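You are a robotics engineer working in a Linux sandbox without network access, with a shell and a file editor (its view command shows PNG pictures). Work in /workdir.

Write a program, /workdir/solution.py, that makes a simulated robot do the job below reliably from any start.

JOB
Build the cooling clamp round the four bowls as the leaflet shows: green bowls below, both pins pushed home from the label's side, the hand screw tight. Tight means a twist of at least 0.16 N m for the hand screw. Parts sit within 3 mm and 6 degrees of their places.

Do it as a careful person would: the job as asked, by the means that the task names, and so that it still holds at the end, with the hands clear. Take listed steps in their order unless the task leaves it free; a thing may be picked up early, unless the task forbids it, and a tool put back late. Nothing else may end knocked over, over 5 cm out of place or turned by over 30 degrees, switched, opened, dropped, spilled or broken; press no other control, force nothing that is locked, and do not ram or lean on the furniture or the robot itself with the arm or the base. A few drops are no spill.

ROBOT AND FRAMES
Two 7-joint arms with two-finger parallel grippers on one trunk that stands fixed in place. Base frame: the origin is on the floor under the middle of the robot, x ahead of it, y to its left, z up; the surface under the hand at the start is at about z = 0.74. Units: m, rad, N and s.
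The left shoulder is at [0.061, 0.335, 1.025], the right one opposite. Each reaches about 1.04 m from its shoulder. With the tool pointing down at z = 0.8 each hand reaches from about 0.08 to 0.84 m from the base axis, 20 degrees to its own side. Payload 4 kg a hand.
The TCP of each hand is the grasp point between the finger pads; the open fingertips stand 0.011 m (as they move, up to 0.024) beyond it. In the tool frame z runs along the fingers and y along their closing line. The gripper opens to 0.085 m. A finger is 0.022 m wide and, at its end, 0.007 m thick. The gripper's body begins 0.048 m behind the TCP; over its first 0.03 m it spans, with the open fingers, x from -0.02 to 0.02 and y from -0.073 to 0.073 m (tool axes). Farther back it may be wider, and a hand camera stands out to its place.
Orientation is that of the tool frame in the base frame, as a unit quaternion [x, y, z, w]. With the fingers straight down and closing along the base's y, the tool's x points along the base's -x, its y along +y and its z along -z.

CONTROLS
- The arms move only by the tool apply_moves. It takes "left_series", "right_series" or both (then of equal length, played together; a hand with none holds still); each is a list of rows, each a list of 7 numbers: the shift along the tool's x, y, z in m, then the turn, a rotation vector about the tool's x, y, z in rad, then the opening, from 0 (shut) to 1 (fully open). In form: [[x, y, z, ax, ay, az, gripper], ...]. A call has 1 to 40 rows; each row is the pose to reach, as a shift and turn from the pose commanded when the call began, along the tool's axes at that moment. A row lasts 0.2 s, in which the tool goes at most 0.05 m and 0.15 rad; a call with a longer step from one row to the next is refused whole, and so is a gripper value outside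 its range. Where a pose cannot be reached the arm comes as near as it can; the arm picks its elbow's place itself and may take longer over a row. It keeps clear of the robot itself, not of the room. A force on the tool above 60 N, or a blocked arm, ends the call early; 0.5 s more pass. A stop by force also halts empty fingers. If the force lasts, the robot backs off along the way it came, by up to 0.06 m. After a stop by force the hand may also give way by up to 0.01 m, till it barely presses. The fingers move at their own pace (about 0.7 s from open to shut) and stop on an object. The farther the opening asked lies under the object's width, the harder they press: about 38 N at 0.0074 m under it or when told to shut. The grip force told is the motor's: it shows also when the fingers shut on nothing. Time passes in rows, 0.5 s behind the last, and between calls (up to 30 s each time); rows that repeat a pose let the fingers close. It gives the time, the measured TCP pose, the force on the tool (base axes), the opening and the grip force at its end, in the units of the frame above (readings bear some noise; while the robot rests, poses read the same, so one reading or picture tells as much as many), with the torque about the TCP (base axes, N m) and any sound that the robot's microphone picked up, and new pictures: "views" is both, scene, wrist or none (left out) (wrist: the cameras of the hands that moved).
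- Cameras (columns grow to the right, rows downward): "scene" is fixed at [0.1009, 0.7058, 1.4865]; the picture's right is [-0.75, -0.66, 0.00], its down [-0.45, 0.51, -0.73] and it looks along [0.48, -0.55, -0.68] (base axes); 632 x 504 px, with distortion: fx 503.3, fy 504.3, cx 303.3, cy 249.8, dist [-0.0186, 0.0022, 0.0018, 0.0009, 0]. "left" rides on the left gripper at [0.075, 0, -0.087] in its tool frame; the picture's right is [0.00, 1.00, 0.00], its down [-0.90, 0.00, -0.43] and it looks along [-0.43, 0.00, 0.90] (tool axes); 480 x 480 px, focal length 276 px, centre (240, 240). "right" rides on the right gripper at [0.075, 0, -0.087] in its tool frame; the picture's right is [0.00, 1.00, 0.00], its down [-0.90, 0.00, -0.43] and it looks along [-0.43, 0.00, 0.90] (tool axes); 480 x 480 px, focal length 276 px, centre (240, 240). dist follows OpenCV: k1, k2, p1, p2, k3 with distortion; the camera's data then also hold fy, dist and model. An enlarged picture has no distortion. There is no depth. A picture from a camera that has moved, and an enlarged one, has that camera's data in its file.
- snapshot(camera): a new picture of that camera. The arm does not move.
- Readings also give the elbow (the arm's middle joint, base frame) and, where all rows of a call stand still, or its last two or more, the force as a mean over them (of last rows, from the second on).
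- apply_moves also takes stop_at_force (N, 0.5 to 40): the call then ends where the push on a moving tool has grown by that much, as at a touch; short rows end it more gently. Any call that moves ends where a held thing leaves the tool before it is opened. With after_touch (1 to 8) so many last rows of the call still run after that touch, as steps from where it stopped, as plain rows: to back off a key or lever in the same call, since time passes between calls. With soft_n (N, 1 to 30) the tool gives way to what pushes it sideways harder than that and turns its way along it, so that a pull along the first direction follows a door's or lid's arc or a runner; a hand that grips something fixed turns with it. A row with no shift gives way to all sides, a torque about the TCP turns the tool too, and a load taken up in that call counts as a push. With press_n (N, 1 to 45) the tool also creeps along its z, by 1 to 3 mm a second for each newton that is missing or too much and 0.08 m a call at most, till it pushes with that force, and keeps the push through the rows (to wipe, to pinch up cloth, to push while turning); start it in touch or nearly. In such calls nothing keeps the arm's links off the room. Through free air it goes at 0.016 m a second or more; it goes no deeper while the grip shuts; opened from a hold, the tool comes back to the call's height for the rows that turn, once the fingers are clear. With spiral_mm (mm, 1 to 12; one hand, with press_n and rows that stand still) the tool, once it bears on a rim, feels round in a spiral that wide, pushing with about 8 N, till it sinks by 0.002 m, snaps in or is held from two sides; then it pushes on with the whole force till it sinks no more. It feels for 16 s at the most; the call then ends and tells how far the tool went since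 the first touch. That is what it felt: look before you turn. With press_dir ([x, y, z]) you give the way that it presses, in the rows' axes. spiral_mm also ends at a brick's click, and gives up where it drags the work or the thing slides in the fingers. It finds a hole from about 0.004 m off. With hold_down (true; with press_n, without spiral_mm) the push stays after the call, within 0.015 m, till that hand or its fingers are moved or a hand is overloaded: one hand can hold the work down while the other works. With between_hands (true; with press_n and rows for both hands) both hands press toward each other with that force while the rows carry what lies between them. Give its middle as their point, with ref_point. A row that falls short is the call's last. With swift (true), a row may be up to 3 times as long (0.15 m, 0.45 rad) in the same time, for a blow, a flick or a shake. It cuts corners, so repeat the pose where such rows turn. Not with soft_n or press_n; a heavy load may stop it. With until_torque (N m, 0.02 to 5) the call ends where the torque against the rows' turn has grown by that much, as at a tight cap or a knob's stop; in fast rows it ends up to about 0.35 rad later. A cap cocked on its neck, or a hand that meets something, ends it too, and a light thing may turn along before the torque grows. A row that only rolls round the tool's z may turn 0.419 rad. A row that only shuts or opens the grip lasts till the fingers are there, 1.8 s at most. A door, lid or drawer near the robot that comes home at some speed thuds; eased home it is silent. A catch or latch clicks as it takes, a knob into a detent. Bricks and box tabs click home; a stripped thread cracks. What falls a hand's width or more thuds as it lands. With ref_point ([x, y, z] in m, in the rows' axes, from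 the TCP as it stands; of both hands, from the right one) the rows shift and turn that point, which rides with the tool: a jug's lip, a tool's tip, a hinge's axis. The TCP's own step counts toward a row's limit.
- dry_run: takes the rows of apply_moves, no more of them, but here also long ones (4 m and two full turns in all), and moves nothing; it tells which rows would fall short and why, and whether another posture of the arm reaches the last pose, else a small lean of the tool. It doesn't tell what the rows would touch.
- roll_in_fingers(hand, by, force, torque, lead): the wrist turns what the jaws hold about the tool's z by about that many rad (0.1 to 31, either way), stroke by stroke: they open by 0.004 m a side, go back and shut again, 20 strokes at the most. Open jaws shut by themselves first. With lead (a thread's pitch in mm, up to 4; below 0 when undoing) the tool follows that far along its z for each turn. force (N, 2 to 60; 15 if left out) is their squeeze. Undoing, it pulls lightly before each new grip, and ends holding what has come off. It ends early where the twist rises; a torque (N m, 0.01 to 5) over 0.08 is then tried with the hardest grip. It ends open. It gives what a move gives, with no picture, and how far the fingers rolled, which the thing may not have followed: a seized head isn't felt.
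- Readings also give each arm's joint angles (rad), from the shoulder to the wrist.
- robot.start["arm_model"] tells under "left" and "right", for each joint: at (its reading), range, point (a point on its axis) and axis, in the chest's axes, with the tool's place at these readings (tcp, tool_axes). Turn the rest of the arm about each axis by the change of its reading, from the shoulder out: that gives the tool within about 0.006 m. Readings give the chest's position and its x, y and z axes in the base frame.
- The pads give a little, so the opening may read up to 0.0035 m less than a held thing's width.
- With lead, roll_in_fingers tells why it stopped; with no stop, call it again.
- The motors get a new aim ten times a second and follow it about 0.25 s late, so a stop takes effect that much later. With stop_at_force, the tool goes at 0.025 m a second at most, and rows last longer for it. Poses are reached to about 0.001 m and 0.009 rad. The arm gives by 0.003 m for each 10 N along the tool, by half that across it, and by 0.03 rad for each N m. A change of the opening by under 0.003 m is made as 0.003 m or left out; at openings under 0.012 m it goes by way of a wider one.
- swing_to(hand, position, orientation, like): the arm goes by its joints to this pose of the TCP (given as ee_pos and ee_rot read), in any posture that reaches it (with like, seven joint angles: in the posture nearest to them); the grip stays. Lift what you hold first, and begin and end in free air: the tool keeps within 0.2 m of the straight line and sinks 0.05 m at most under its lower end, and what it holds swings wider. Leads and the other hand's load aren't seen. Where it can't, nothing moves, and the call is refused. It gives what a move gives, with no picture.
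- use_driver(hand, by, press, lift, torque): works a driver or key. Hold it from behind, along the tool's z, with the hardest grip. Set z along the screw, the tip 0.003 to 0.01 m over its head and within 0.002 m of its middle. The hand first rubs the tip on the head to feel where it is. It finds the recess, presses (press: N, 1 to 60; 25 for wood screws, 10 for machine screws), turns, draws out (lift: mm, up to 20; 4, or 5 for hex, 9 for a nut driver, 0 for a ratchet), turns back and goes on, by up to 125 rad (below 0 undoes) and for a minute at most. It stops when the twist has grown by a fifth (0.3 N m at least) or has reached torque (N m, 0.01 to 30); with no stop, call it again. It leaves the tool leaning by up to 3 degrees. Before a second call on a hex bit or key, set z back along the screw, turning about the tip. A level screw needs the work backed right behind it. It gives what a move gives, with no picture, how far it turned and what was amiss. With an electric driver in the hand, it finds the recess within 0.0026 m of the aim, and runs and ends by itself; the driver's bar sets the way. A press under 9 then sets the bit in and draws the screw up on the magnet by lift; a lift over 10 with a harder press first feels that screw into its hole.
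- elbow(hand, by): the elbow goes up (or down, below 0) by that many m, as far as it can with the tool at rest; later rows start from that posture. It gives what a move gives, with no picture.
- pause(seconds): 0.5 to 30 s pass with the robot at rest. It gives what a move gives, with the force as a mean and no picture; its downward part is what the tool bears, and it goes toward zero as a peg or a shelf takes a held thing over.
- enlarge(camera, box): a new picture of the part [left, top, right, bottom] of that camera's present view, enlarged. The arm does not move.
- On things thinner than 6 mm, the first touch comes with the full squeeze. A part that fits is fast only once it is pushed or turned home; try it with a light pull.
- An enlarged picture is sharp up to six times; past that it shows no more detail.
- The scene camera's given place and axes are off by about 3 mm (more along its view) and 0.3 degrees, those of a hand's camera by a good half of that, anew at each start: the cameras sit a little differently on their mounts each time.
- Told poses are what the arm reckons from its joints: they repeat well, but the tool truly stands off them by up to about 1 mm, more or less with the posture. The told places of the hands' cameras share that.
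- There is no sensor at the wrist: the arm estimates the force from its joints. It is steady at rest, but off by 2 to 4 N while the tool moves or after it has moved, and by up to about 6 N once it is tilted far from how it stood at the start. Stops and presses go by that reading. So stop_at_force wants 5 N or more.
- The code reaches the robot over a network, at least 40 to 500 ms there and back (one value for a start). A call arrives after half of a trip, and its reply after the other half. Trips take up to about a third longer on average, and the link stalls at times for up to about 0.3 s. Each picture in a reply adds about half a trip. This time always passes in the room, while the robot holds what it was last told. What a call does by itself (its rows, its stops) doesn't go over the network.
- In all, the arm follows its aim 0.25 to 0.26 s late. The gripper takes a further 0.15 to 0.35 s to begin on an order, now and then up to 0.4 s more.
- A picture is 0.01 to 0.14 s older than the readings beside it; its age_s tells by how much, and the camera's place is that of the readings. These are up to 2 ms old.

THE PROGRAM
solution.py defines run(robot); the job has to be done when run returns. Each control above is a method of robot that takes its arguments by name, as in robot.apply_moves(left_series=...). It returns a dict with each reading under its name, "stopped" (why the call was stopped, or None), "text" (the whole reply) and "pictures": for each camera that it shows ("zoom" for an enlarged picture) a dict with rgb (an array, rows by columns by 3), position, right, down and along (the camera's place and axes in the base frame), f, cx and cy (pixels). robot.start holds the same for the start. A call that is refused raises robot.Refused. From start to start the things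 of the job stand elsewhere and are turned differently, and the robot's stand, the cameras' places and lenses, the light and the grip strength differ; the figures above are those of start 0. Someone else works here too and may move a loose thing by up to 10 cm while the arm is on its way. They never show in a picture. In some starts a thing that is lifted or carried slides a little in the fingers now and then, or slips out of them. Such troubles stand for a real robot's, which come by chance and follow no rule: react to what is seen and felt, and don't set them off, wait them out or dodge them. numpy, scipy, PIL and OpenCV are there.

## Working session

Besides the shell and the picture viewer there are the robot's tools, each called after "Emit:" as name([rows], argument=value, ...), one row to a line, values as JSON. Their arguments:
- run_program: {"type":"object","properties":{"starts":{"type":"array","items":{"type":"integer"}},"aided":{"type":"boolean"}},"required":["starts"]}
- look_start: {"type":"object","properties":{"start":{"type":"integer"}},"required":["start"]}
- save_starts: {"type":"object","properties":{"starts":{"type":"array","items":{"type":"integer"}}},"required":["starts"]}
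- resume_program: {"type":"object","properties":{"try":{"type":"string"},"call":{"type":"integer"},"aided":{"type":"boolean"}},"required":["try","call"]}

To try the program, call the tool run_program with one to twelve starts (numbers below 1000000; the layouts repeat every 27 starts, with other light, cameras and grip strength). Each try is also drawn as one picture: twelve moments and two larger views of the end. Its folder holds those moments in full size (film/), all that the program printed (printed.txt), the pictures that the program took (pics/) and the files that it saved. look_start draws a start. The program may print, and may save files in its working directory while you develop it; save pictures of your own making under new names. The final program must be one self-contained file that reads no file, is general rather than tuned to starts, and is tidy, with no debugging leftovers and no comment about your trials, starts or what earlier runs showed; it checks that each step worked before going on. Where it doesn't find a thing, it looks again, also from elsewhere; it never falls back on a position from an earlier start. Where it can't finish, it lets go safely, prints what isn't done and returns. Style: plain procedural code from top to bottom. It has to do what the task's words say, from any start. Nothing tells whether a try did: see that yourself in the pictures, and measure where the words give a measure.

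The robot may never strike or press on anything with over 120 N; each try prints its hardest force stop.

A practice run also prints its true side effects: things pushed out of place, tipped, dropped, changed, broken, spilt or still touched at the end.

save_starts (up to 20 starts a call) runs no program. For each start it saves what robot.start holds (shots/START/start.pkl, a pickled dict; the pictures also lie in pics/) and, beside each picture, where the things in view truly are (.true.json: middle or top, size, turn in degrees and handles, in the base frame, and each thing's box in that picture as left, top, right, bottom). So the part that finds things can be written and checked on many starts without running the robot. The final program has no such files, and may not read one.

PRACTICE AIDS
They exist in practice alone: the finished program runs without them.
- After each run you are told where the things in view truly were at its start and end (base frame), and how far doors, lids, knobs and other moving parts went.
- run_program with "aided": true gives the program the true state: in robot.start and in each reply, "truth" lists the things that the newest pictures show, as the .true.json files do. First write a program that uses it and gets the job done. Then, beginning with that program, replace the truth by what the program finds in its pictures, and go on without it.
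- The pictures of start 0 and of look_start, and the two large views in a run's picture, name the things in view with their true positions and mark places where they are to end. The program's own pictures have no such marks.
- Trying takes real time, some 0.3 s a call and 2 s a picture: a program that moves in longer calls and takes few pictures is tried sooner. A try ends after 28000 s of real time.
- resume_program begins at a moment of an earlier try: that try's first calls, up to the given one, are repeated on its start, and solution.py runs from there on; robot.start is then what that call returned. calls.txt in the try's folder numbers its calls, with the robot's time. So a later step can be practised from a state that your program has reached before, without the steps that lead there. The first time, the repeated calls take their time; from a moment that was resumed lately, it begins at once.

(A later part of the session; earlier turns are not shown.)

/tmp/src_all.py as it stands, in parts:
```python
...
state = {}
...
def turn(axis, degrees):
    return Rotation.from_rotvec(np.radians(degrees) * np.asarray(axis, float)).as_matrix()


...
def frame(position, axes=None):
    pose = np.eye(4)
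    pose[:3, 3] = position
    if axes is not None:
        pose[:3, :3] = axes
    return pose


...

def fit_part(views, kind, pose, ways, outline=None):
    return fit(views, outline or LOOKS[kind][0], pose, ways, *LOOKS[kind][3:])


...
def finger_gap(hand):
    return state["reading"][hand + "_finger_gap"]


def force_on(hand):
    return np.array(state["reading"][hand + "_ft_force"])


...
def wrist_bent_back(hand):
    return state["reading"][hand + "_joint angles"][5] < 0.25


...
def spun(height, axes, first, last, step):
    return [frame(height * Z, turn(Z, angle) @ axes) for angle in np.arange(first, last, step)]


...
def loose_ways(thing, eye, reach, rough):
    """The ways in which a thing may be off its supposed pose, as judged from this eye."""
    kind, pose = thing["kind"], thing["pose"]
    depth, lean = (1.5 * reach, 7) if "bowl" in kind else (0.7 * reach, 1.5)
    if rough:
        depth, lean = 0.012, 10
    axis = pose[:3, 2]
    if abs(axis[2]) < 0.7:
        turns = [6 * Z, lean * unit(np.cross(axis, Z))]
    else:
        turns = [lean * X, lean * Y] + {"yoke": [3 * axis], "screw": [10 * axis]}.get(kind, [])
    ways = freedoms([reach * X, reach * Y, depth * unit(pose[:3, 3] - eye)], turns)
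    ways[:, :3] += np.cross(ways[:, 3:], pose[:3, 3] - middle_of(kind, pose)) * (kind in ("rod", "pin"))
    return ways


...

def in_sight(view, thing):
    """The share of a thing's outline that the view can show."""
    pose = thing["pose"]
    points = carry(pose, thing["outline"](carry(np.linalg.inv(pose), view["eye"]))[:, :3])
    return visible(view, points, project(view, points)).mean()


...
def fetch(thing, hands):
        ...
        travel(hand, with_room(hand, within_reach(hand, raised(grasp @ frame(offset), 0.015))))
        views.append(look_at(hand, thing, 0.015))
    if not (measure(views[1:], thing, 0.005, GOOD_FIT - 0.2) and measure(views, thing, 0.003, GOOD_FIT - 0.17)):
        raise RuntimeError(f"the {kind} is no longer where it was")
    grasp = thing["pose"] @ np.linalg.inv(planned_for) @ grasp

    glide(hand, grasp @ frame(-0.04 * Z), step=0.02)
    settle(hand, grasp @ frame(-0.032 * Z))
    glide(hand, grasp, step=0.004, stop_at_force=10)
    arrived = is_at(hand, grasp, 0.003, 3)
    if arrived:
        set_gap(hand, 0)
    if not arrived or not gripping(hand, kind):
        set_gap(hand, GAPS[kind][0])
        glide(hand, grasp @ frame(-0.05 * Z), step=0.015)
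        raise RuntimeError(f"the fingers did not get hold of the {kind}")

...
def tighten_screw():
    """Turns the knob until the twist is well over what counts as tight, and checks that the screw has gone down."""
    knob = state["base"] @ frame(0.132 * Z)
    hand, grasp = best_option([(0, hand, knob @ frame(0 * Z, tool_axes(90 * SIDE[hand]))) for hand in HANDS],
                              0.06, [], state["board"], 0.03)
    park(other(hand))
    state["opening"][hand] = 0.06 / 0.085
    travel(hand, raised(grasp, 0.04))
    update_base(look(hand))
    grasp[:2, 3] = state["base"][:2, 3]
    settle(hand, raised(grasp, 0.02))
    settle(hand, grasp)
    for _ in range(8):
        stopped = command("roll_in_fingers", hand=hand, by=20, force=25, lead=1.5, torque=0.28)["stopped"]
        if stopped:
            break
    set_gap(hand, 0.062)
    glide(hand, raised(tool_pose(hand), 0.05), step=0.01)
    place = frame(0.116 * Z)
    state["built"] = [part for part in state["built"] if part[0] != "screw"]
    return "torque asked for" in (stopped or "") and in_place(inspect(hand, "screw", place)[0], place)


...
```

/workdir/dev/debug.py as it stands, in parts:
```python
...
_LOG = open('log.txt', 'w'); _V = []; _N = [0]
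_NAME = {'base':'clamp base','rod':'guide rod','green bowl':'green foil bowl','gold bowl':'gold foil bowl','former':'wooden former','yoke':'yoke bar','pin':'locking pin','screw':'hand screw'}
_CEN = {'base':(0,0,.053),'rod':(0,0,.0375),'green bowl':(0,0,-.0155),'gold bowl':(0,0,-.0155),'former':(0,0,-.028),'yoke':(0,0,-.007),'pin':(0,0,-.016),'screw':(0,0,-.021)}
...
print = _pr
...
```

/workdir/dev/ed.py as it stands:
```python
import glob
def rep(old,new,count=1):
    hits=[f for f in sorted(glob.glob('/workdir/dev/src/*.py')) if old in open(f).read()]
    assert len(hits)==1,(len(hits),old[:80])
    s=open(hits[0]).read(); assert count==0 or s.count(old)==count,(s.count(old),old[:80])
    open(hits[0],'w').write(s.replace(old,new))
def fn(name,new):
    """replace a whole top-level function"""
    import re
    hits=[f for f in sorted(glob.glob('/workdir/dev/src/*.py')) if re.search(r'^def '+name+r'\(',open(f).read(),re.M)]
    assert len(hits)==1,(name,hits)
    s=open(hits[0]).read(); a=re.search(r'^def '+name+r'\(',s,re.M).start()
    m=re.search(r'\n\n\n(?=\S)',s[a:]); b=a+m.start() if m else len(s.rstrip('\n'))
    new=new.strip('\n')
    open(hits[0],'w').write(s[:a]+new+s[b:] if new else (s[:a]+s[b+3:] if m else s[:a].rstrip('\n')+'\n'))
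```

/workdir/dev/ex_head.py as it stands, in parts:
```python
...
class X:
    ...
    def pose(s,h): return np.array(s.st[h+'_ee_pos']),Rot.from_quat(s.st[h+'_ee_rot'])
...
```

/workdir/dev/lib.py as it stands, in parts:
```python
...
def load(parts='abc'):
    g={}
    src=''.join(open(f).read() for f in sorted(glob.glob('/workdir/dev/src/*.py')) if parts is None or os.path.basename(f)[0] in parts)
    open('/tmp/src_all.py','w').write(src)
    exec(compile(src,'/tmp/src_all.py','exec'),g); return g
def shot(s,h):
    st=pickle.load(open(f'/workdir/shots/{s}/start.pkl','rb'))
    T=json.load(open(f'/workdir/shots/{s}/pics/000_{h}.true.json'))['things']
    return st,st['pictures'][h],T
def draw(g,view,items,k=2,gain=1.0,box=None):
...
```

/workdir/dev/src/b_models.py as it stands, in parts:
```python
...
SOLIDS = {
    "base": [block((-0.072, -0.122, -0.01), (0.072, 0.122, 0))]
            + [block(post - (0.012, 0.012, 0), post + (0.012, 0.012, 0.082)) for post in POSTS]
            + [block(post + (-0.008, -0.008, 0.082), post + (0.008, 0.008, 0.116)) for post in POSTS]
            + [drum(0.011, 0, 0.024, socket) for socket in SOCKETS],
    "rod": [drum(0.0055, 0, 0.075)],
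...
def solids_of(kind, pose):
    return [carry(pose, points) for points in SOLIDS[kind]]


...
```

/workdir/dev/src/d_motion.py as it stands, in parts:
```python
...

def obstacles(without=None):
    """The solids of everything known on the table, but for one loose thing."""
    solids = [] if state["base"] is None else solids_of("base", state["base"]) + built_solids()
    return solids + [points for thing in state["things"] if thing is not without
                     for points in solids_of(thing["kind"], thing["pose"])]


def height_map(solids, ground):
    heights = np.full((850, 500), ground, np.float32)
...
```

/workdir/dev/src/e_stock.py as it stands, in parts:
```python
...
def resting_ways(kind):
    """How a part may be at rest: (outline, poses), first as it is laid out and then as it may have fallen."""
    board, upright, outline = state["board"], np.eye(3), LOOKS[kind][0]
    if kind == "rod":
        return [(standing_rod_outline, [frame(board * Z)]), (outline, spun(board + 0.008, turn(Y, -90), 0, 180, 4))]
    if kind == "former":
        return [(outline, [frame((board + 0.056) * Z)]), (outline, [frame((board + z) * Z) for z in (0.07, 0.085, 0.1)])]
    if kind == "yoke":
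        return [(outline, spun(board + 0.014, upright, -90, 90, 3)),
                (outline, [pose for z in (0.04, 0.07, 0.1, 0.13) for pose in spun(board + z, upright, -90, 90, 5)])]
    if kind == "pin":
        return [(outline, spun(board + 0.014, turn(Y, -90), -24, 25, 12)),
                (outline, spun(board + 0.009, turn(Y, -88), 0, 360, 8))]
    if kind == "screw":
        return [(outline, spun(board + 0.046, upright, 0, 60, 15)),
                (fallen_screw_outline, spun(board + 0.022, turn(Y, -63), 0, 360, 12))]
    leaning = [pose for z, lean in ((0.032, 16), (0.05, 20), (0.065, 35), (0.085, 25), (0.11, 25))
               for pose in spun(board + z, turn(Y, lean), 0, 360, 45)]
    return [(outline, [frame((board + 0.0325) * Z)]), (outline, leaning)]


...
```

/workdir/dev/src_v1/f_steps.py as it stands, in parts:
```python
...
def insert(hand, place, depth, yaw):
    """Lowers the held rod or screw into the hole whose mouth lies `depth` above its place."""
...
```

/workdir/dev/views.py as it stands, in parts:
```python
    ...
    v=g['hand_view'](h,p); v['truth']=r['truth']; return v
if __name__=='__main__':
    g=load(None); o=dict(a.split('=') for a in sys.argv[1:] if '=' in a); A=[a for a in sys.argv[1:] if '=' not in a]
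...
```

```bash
        raise RuntimeError(f"the robot refused a move ({refusal})") from None
''')
rep('''    solids = list(state["holders"])
    if state["base"] is not None:
        solids += solids_of("base", state["base"]) + built_solids()
''','''    solids = [] if state["base"] is None else solids_of("base", state["base"]) + built_solids()
''')
rep('''    heights = height_map(solids, ground)
    margins''','''    heights = height_map(solids, ground) - 0.003
    margins''')
rep('''        cost += max(strain(hand, pose)''','''        cost += state["whim"] * state["dice"].random() + max(strain(hand, pose)''')
fn('travel','''
def free_heights():
    """How high the hand has to be over each spot to pass well clear of everything."""
    return widened(height_map(obstacles(), state["board"] + 0.02), 0.018) + 0.012


def loaded_hand_points(hand):
    load = state["load"][hand]
    return hand_points(max(finger_gap(hand), 0.085 * state["opening"][hand]),
                       solids_of(load["kind"], load["pose"]) if load else ())


def with_room(hand, pose):
    """The pose, raised as far as needed to be well clear of everything."""
    return raised(pose, max(0, depth_in(free_heights(), carry(pose, loaded_hand_points(hand))) - 0.006))


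def travel(hand, goal):
    """Goes up as far as the things on the way need, across, and down to the goal."""
    for attempt in range(2):
        if attempt or wrist_bent_back(hand) and goal[2, 2] < -0.85:
            untangle(hand)
        points, heights, start = loaded_hand_points(hand), free_heights(), tool_pose(hand)
        way = [start] + [within_reach(hand, pose) for pose in line(hand, start, goal, 0.012, 3)[:-1]] + [goal]
        needed = np.array([pose[2, 3] + depth_in(heights, carry(pose, points)) for pose in way])
        cruise = np.minimum(np.maximum.accumulate(needed), np.maximum.accumulate(needed[::-1])[::-1])
        cruise = cv2.dilate(cruise[None], np.ones((1, 7)))[0]
        way = [within_reach(hand, raised(pose, max(0, height - pose[2, 3]))) for pose, height in zip(way, cruise)]
        glide(hand, *way[:-1:2], way[-1], goal, step=0.026 if state["load"][hand] else 0.035)
        check_load(hand)
        if is_at(hand, goal, 0.012, 5):
            return
    raise RuntimeError(f"the {hand} hand did not get where it was sent")
''')
fn('settle','''
def is_at(hand, pose, distance, degrees):
    miss = np.linalg.inv(tool_pose(hand)) @ pose
    return np.linalg.norm(miss[:3, 3]) < distance and np.degrees(Rotation.from_matrix(miss[:3, :3]).magnitude()) < degrees


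def settle(hand, pose):
    """Goes to a pose nearby, and corrects once more if the arm ends up beside it."""
    for _ in range(2):
        glide(hand, pose, step=0.012)
        check_load(hand)
        if is_at(hand, pose, 0.0006, 0.35):
            break
''')
rep('''        miss = np.linalg.inv(tool_pose(hand)) @ rest
        if np.linalg.norm(miss[:3, 3]) > 0.0015 or Rotation.from_matrix(miss[:3, :3]).magnitude() > 0.015:
''','''        if not is_at(hand, rest, 0.0015, 0.9):
''')
rep('''    arrived = np.linalg.norm(tool_pose(hand)[:3, 3] - grasp[:3, 3]) < 0.003
''','''    arrived = is_at(hand, grasp, 0.003, 3)
''')
rep('''and not measure([view], dict(thing), 0.003) \\
                and''','''and not measure([view], thing, 0.003, keep=False) \\
                and''')
rep('''def measure(views, thing, reach, needed=GOOD_FIT, rough=False):''','''def measure(views, thing, reach, needed=GOOD_FIT, rough=False, keep=True):''')
rep('''    thing["pose"] = found["pose"]
''','''    if keep:
        thing["pose"] = found["pose"]
''')
s=open('/workdir/dev/debug.py').read()
s=s.replace("r = _do_step(name, *a); _log('===== result', name, r); return r","r = _do_step(name, *a); _log('===== result', name, r)\n    if not r and not any(state['load'].values()) and name != 'yoke':\n        _print('SKIPPED', name); state['built'].append((a[0], a[1])); return True\n    return r")
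s=s.replace("    r = _command(name, **a); _N[0] += 1\n","    _N[0] += 1; r = _command(name, **a)\n")
open('/workdir/dev/debug.py','w').write(s)
E
python3 /tmp/e.py; dev/build.sh; python3 -m pyflakes solution.py 2>&1 | head; python3 dev/views.py 19.3:117 19.3:119 19.3:8 19.3:9 19.3:1 k=0.6 cols=5 raw=1 2>&1 | tail -3
```

```text
built 1546
python3.13: No module named pyflakes
```

```bash
cd /workdir; cat > dev/mock.py <<'E'
"""kinematic mock: exercises the code paths without the simulator"""
import sys; sys.path.insert(0,'/workdir/dev')
from lib import *
import collections
def go(s,pslip,verbose=False):
    g=load(None); R=g['Rotation']; frame,turn,X,Y,Z=[g[k] for k in('frame','turn','X','Y','Z')]; st=g['state']; rng=np.random.default_rng(s)
    S=pickle.load(open(f'/workdir/shots/{s}/start.pkl','rb'))
    T={}
    for h in('scene','left','right'):
        for t in json.load(open(f'/workdir/shots/{s}/pics/000_{h}.true.json'))['things']: T[(t['name'],tuple(t['centre']))]=t
    y0=[t['centre'][1] for t in T.values() if t['name']=='clamp base'][0]
    W=[['rod',frame((.735,y0-.175-.055*i,.752))] for i in range(4)]+[['pin',frame((.503,y0-.185-.065*i,.767),turn(Y,-90))] for i in range(2)]
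    W+=[['screw',frame((.505,y0-.33,.798))],['former',frame((.625,y0-.25,.808))],['yoke',frame((.71,y0,.766))]]
    W+=[[t['name'].replace('foil ',''),frame(np.add(t['centre'],(0,0,.0155)))] for t in T.values() if 'bowl' in t['name']]
    base=frame((.545,y0,.762)); mid=g['middle_of']
    class Rb:
        class Refused(Exception): pass
        start=S
        def __init__(s): s.P={h:frame(S[h+'_ee_pos'],R.from_quat(S[h+'_ee_rot']).as_matrix()) for h in('left','right')}; s.gap={'left':.085,'right':.085}; s.held={}; s.n=collections.Counter(); s.t=0
        def rep(s,**k):
            r={'stopped':None,'text':'',**k}
            for h,P in s.P.items(): r.update({h+'_ee_pos':P[:3,3].tolist(),h+'_ee_rot':R.from_matrix(P[:3,:3]).as_quat(),h+'_finger_gap':s.gap[h],h+'_ft_force':[0,0,0],h+'_joint angles':[0,0,0,0,0,1.4+2*(P[2,2]>-.72)*-1,0]})
            return r
        def apply_moves(s,**a):
            s.n['move']+=1
            for h in s.P:
                rows=a.get(h+'_series')
                if not rows: continue
                assert len(rows)<=40; A=np.array(rows); s.t+=.2*len(rows)+.6; d=np.diff(np.vstack([np.zeros(7),A]),axis=0); assert np.linalg.norm(d[:,:3],axis=1).max()<.05
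                q=R.from_rotvec(np.vstack([np.zeros(3),A[:,3:6]])); assert (q[:-1].inv()*q[1:]).magnitude().max()<.15
                s.P[h]=s.P[h]@frame(A[-1,:3],R.from_rotvec(A[-1,3:6]).as_matrix()); want=A[-1,6]*.085
                if h in s.held:
                    w,rel=s.held[h]; w[1]=s.P[h]@rel
                    if w[0]=='pin' and g['in_post'](w[1]): w[1][0,3]=min(w[1][0,3],.529)
                    if want>s.gap[h]: del s.held[h]; s.gap[h]=want
                    elif len(rows)>8 and 'stop_at_force' not in a and rng.random()<pslip:
                        del s.held[h]; s.gap[h]=0; p=w[1][:3,3]*[1,1,0]+[*rng.normal(0,.03,2),0]; f=.752
                        if abs(p[0]-.545)<.12 and abs(p[1]-y0)<.15: p[0]=.545+.15*rng.choice([-1,1])
                        z,ax={'rod':(.005,turn(Y,-90)),'pin':(.0065,turn(Y,-86)),'screw':(.022,turn(Y,-63)),'former':(.056,np.eye(3)),'yoke':(.014,np.eye(3))}.get(w[0],(.0325,np.eye(3)))
                        w[1]=frame(p+(f+z)*Z,turn(Z,rng.uniform(0,360))@ax)
                        if verbose: print('  drop',w[0],w[1][:3,3])
                elif want==0 and s.gap[h]>0.02:
                    tip=g['carry'](s.P[h],.015*Z); w=min(W,key=lambda w:min(np.linalg.norm(np.vstack(g['solids_of'](w[0],w[1]))-tip,axis=1))+.3*np.linalg.norm(mid(*w)-tip))
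                    L=st['load'][g['other'](h)]
                    s.gap[h]=.032 if L else np.mean(g['GAPS'][w[0]][1:])
                    if not L: s.held[h]=(w,np.linalg.inv(s.P[h])@w[1])
                elif want>0: s.gap[h]=want
            return s.rep()
        def dry_run(s,**a): s.n['dry']+=1; return s.rep()
        def swing_to(s,hand,position,orientation,like):
            s.P[hand]=frame(position,R.from_quat(orientation).as_matrix()); s.n['swing']+=1; return s.rep()
        def roll_in_fingers(s,**a):
            [w for w in W if w[0]=='screw'][0][1]=base@frame(.116*Z); return s.rep(stopped='torque asked for')
        def pic(s,h):
            s.n['pic']+=1; c=st['camera'][h]; A=c['axes']@s.P[h][:3,:3].T
            return {**S['pictures'][h],'right':A[0],'down':A[1],'along':A[2]}
        def snapshot(s,camera): return s.rep(pictures={camera:s.pic(camera)})
        def enlarge(s,camera,box): return s.rep(pictures={'zoom':s.pic(camera)})
    def fit_part(views,kind,pose,ways,outline=None):
        if kind=='base': return base,1.
        assert np.isfinite(ways).all()
        c=[w for w in W if w[0]==kind]; w=min(c,key=lambda w:np.linalg.norm(mid(*w)-mid(kind,pose))-(w[1][2,3]*('bowl' in kind)))
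        d=mid(*w)-mid(kind,pose); P=w[1].copy()
        if 'bowl' in kind and g['flat'](P[:3,3]-base[:3,3])<.01 and not st['load']['left']: P[2,3]=pose[2,3]
        return P,1.*(g['flat'](d)<.02)
    def scan(view,kind,outline,rests):
        if kind=='base': return [(1,base)]
        g['_scan'](view,kind,outline,rests[:1])
        return [(1,w[1]) for w in W if w[0]==kind and (abs(w[1][2,2]-rests[0][2,2])<.2) and g['in_sight'](view,{'pose':w[1],'outline':outline})>.8]
    g['_scan']=g['scan']; g['fit_part']=fit_part; g['scan']=scan
    r=Rb(); out=[]; g['print']=lambda *a: (out.append(' '.join(map(str,a))), verbose and print(*a))
    g['run'](r); print(s,dict(r.n),'t%.0f'%r.t,[o[:60] for o in out if 'slipped' not in o][:6],'slips',sum('slipped' in o for o in out))
if __name__=='__main__':
    for s in sys.argv[2:]: go(int(s),float(sys.argv[1]),len(sys.argv)==3)
E
time python3 dev/mock.py 0 1 2>&1 | tail -20
```

```text
Trying again: the former does not show at its place.
Trying again: no loose former can be found.
Trying again: no loose former can be found.
Trying again: no loose former can be found.
Trying again: no loose former can be found.
Trying again: no loose former can be found.
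Trying again: no loose former can be found.
Trying again: no loose former can be found.
Trying again: no loose former can be found.
Trying again: no loose former can be found.
not done: former
1 {'move': 337, 'pic': 229, 'dry': 29, 'swing': 4} t1003 ['Trying again: the former does not show at its place.', 'Trying again: no loose former can be found.', 'Trying again: no loose former can be found.', 'Trying again: no loose former can be found.', 'Trying again: no loose former can be found.', 'Trying again: no loose former can be found.'] slips 0
real	0m55.294s
user	1m18.586s
sys	0m2.023s
```

```bash
cd /workdir; cat > /tmp/e.py <<'E'
import sys; sys.path.insert(0,'/workdir/dev')
from ed import *
fn('obstacles','''
def obstacles(without=None):
    """The solids of everything known on the table, but for one loose thing and the bowls that a former sits in."""
    kinds = [kind for kind in SOLIDS if not ("bowl" in kind and without and without["kind"] == "former")]
    solids = [] if state["base"] is None else solids_of("base", state["base"]) + built_solids(kinds)
    return solids + [points for thing in state["things"] if thing is not without
                     for points in solids_of(thing["kind"], thing["pose"])]
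''')
fn('built_solids','''
def built_solids(kinds):
    return [points for kind, place in state["built"] if kind in kinds for points in solids_of(kind, state["base"] @ place)]
''')
rep('spun(board + 0.008, turn(Y, -90)','spun(board + 0.01, turn(Y, -90)')
rep('spun(board + 0.009, turn(Y, -88)','spun(board + 0.01, turn(Y, -88)')
E
python3 /tmp/e.py; sed -i "s|if w\[0\]=='pin' and g\['in_post'\]|if w[0]=='former' and abs(w[1][0,3]-.545)<.01: w[1][2,3]=max(w[1][2,3],.836)\n                    if w[0]=='pin' and g['in_post']|" dev/mock.py; (python3 dev/mock.py 0.25 1 5 2>&1 | tail -12) & python3 dev/mock.py 0.25 2 3 2>&1 | tail -12; wait
```

```text
1 {'move': 65, 'pic': 63, 'dry': 10} t173 ['Trying again: no hand gets there.', 'Trying again: no hand gets there.', 'Trying again: no hand gets there.', 'Trying again: no hand gets there.', 'Trying again: no hand gets there.', 'Trying again: no hand gets there.'] slips 1
5 {'move': 353, 'pic': 194, 'dry': 73, 'swing': 6} t907 ['tight: True'] slips 8
2 {'move': 237, 'pic': 179, 'dry': 13} t766 ['Trying again: no loose rod can be found.', 'Trying again: no loose rod can be found.', 'Trying again: no loose rod can be found.', 'Trying again: no loose rod can be found.', 'Trying again: no loose rod can be found.', 'Trying again: no loose rod can be found.'] slips 1
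3 {'move': 36, 'pic': 44, 'dry': 4} t106 ['Trying again: no hand gets there.', 'Trying again: no hand gets there.', 'Trying again: no hand gets there.', 'Trying again: no hand gets there.', 'Trying again: no hand gets there.', 'Trying again: no hand gets there.'] slips 1
```

```bash
cd /workdir; cat > dev/feas.py <<'E'
import sys; sys.path.insert(0,'/workdir/dev')
from lib import *
g=load(None); R=g['Rotation']; frame,turn,X,Y,Z=[g[k] for k in('frame','turn','X','Y','Z')]; st=g['state']
def setup(y0,stage):
    W=[['rod',frame((.735,y0-.175-.055*i,.752))] for i in range(4)]+[['pin',frame((.503,y0-.185-.065*i,.767),turn(Y,-90))] for i in range(2)]
    W+=[['screw',frame((.505,y0-.33,.798))],['former',frame((.625,y0-.25,.808))],['yoke',frame((.71,y0,.766))]]
    st.update(base=frame((.545,y0,.762)),board=.752,whim=0,dice=np.random.default_rng(0),built=[(k,p) for _,k,p,_ in g['STEPS'][:stage]],opening={'left':1,'right':1},load={'left':None,'right':None},
      shoulder={'left':np.array([.059,.335,1.025]),'right':np.array([.059,-.335,1.025])},reading={})
    st['holders']=[g['HOLDERS'][k]+g['middle_of'](k,p)*[1,1,0]+.752*Z for k,p in W if k in g['HOLDERS']]
    gone=[k for _,k,_,_ in g['STEPS'][:stage+1]]; st['things']=[]
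    for k,p in W:
        if k in gone: gone.remove(k)
        else: st['things'].append({'kind':k,'pose':p})
    for h in('left','right'): st['reading'].update({h+'_ee_pos':[.5,.3*g['SIDE'][h],1.],h+'_ee_rot':[0,1,0,0]})
g['command']=lambda *a,**k:{'text':''}
if __name__=='__main__':
    setup(.08,1); th={'kind':'rod','pose':frame((.66,-.07,.757),turn(Z,30)@turn(Y,-90))}
    for c,p in g['holds_of'](th,'right'):
        P=g['carry'](p,g['hand_points'](.026)); print(c,p[:3,3],g['strain']('right',p),g['lean_and_yaw']('right',p)[1],P[:,2].min(),g['hand_points'](.026)[P[:,2].argmin()])
E
python3 dev/feas.py
```

```text
0.0 [ 0.594  -0.1081  0.776 ] 0.23560742928400574 -150.0 0.752660316061618 [-0.012 -0.02   0.022]
1.0 [ 0.5977 -0.1059  0.7775] 0.0 -150.0 0.7528837596359216 [-0.012 -0.02   0.022]
2.0 [ 0.6015 -0.1038  0.7781] 0.0 30.0 0.7530143112245037 [ 0.012 -0.02   0.022]
2.0 [ 0.6015 -0.1038  0.7781] 0.0 -150.00000000000003 0.7530143112245037 [-0.012 -0.02   0.022]
0.0 [ 0.6611 -0.0694  0.776 ] inf 30.0 0.752660316061618 [-0.012 -0.02   0.022]
1.0 [ 0.6573 -0.0716  0.7775] inf 30.0 0.7528837596359216 [-0.012 -0.02   0.022]
2.0 [ 0.6536 -0.0737  0.7781] inf -150.00000000000003 0.7530143112245037 [ 0.012 -0.02   0.022]
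2.0 [ 0.6536 -0.0737  0.7781] inf 30.0 0.7530143112245037 [-0.012 -0.02   0.022]
```

```bash
cd /workdir; cat > /tmp/t.py <<'E'
import sys; sys.path.insert(0,'/workdir/dev')
import mock, lib, traceback
_load=lib.load
def load(p):
    g=_load(p); bo=g['best_option']
    def b(options,*a,**k):
        try: return bo(options,*a,**k)
        except RuntimeError:
            print([f.name for f in traceback.extract_stack()[-4:-1]],len(options),[(round(c,1),h[0],round(g['strain'](h,p),1)) for c,h,p in options][:16],options[0][2][:3,3]); raise SystemExit
    g['best_option']=b; return g
mock.load=load
mock.go(int(sys.argv[1]),.25,True)
E
python3 /tmp/t.py 3 & python3 /tmp/t.py 1; wait
```

```text
  drop rod [0.695 0.141 0.757]
Trying again: the rod has slipped out of the fingers.
['build_in', 'fetch', 'plan_grasp'] 16 [(np.float64(3.0), 'l', 0.0), (np.float64(4.0), 'l', 0.0), (np.float64(5.0), 'l', 0.0), (np.float64(5.0), 'l', 0.0), (np.float64(3.0), 'l', inf), (np.float64(4.0), 'l', inf), (np.float64(5.0), 'l', inf), (np.float64(5.0), 'l', inf), (np.float64(0.0), 'r', 0.0), (np.float64(1.0), 'r', 0.0), (np.float64(2.0), 'r', 0.0), (np.float64(2.0), 'r', 0.0), (np.float64(0.0), 'r', inf), (np.float64(1.0), 'r', inf), (np.float64(2.0), 'r', inf), (np.float64(2.0), 'r', inf)] [0.6317 0.0985 0.776 ]
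  drop rod [0.695  0.1587 0.757 ]
Trying again: the rod has slipped out of the fingers.
['build_in', 'fetch', 'plan_grasp'] 16 [(np.float64(0.0), 'l', 0.0), (np.float64(1.0), 'l', 0.0), (np.float64(2.0), 'l', inf), (np.float64(2.0), 'l', 0.0), (np.float64(0.0), 'l', inf), (np.float64(1.0), 'l', inf), (np.float64(2.0), 'l', inf), (np.float64(2.0), 'l', inf), (np.float64(3.0), 'r', inf), (np.float64(4.0), 'r', inf), (np.float64(5.0), 'r', inf), (np.float64(5.0), 'r', inf), (np.float64(3.0), 'r', inf), (np.float64(4.0), 'r', inf), (np.float64(5.0), 'r', inf), (np.float64(5.0), 'r', inf)] [0.6592 0.226  0.776 ]
```

```bash
cd /workdir; ls; wc -l dev/src/*.py; cat dev/build.sh; cat dev/debug.py
```

```text
__pycache__
dev
mont.py
pics
runs
shots
solution.py
start0
summ.py
  253 dev/src/a_core.py
  136 dev/src/b_models.py
   64 dev/src/c_find.py
  276 dev/src/d_motion.py
  229 dev/src/e_stock.py
  513 dev/src/f_steps.py
 1471 total
#!/bin/bash
cd /workdir; if [ "$1" = final ]; then cat dev/src/*.py > solution.py; else cat dev/src/*.py dev/debug.py $1 > solution.py; fi; python3 -m py_compile solution.py && echo built $(wc -l < solution.py)


# ===== development wrapper (not part of the final program) =====
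import pickle as _pk, time as _tm, traceback as _tb, sys as _sys
_LOG = open('log.txt', 'w'); _V = []; _N = [0]
_NAME = {'base':'clamp base','rod':'guide rod','green bowl':'green foil bowl','gold bowl':'gold foil bowl','former':'wooden former','yoke':'yoke bar','pin':'locking pin','screw':'hand screw'}
_CEN = {'base':(0,0,.053),'rod':(0,0,.0375),'green bowl':(0,0,-.0155),'gold bowl':(0,0,-.0155),'former':(0,0,-.028),'yoke':(0,0,-.007),'pin':(0,0,-.016),'screw':(0,0,-.021)}
def _f(v, k=1000, d=1): return '[' + ' '.join(f'{x*k:.{d}f}' for x in np.ravel(v)) + ']'
def _log(*a):
    print(f"{_N[0]:3d} {state.get('reading',{}).get('time',0):6.1f}", *a, file=_LOG); _LOG.flush()
def _who(n=2, d=3):
    f = _sys._getframe(n); out = []
    while f and len(out) < d:
        if not f.f_code.co_name.startswith(('_', '<')): out.append(f.f_code.co_name)
        f = f.f_back
    return '<'.join(out)
_truth = [[]]
_command = command
def _cmd(name, **a):
    _N[0] += 1; r = _command(name, **a)
    if r.get('truth'): _truth[0] = r['truth']
    if name in ('snapshot', 'enlarge'): return r
    extra = [l for l in r['text'].split('\n') if l and not l.startswith(('left_','right_','chest','time','truth','every row','left joints','right joints'))]
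    if name == 'dry_run':
        if extra: _log('dry', extra)
        return r
    h = a.get('hand') or ('left' if 'left_series' in a else 'right')
    t = tool_pose(h)
    _log(h[0].upper(), _who(), len(a.get(h+'_series', ())), _f(t[:3,3]), 'yaw %.0f' % lean_and_yaw(h, t)[1], 'F', _f(force_on(h),1), 'gap %.1f/%.0f' % (finger_gap(h)*1000, r[h+'_grip_force']), ('J' + _f(r[h+'_joint angles'],1,1)) if 'travel' in _who() or name != 'apply_moves' else '', ('!! %s' % extra) if extra else '')
    return r
command = _cmd
_hand_view = hand_view
def _hv(hand, picture):
    v = _hand_view(hand, picture); v['id'] = len(_V); v['truth'] = _truth[0]
    _V.append(dict(picture={k: (cv2.imencode('.png', x)[1] if k == 'rgb' else x) for k, x in picture.items()}, hand=hand, tool=tool_pose(hand), gap=finger_gap(hand), truth=_truth[0], who=_who(2, 5), call=_N[0], fits=[],
                   state=_pk.loads(_pk.dumps({k: ([{a: (b.__name__ if callable(b) else b) for a, b in t.items() if a != 'views'} for t in x] if k == 'things' else x) for k, x in state.items() if k not in ('robot', 'reading')}))))
    return v
hand_view = _hv
_fit_part = fit_part
def _fp(views, kind, pose, ways, outline=None):
    p, s = _fit_part(views, kind, pose, ways, outline)
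    c = carry(p, _CEN[kind]); T = [t for t in views[-1].get('truth') or [] if t['name'] == _NAME[kind]]
    e = ''
    if T:
        t = min(T, key=lambda t: np.linalg.norm(c - t['centre'])); e = f"err {_f(c - t['centre'])} truth {_f(t['centre'],1000,0)} y{t['yaw']:.0f} t{t['tilt']}"
    who = _who(2, 4)
    if not (who.startswith('measure<take_stock') and views[-1]['f'] < 280 ):
        _log('   fit', kind, who, 'v', [v.get('id') for v in views], 'sup %.2f' % s, 'moved', _f(p[:3,3] - pose[:3,3]), '%.1fdeg' % np.degrees(Rotation.from_matrix(p[:3,:3] @ pose[:3,:3].T).magnitude()), 'tilt %.1f' % tilt(p), e)
    for v in views:
        if 'id' in v: _V[v['id']]['fits'].append((kind, (outline or LOOKS[kind][0]).__name__, pose, p, s, ways, who))
    return p, s
fit_part = _fp
_CK = {}
def _snap(): return _pk.loads(_pk.dumps({k: ([{a: (b.__name__ if callable(b) else b) for a, b in t.items()} for t in x] if k == 'things' else {a: b for a, b in x.items() if a not in ('pictures', 'truth')} if k == 'reading' else x) for k, x in state.items() if k != 'robot'}))
_do_step = do_step
def _ds(name, *a):
    _CK[_N[0]] = (name, _snap()); _pk.dump(_CK, open('ck.pkl', 'wb'))
    _log('=====', name); r = _do_step(name, *a); _log('===== result', name, r)
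    if not r and not any(state['load'].values()) and name != 'yoke':
        _print('SKIPPED', name); state['built'].append((a[0], a[1])); return True
    return r
do_step = _ds
_print = print
def _pr(*a, **k):
    if 'file' not in k: _log('PRINT', *a)
    _print(*a, **k)
print = _pr
_run = run
def run(robot):
    t0 = _tm.time(); c0 = _tm.process_time()
    try: _run(robot)
    except Exception:
        _log(_tb.format_exc()); _print(_tb.format_exc()[-600:])
    _log('END real %.0f cpu %.0f views %d' % (_tm.time() - t0, _tm.process_time() - c0, len(_V)))
    _pk.dump(_V, open('views.pkl', 'wb'))
```

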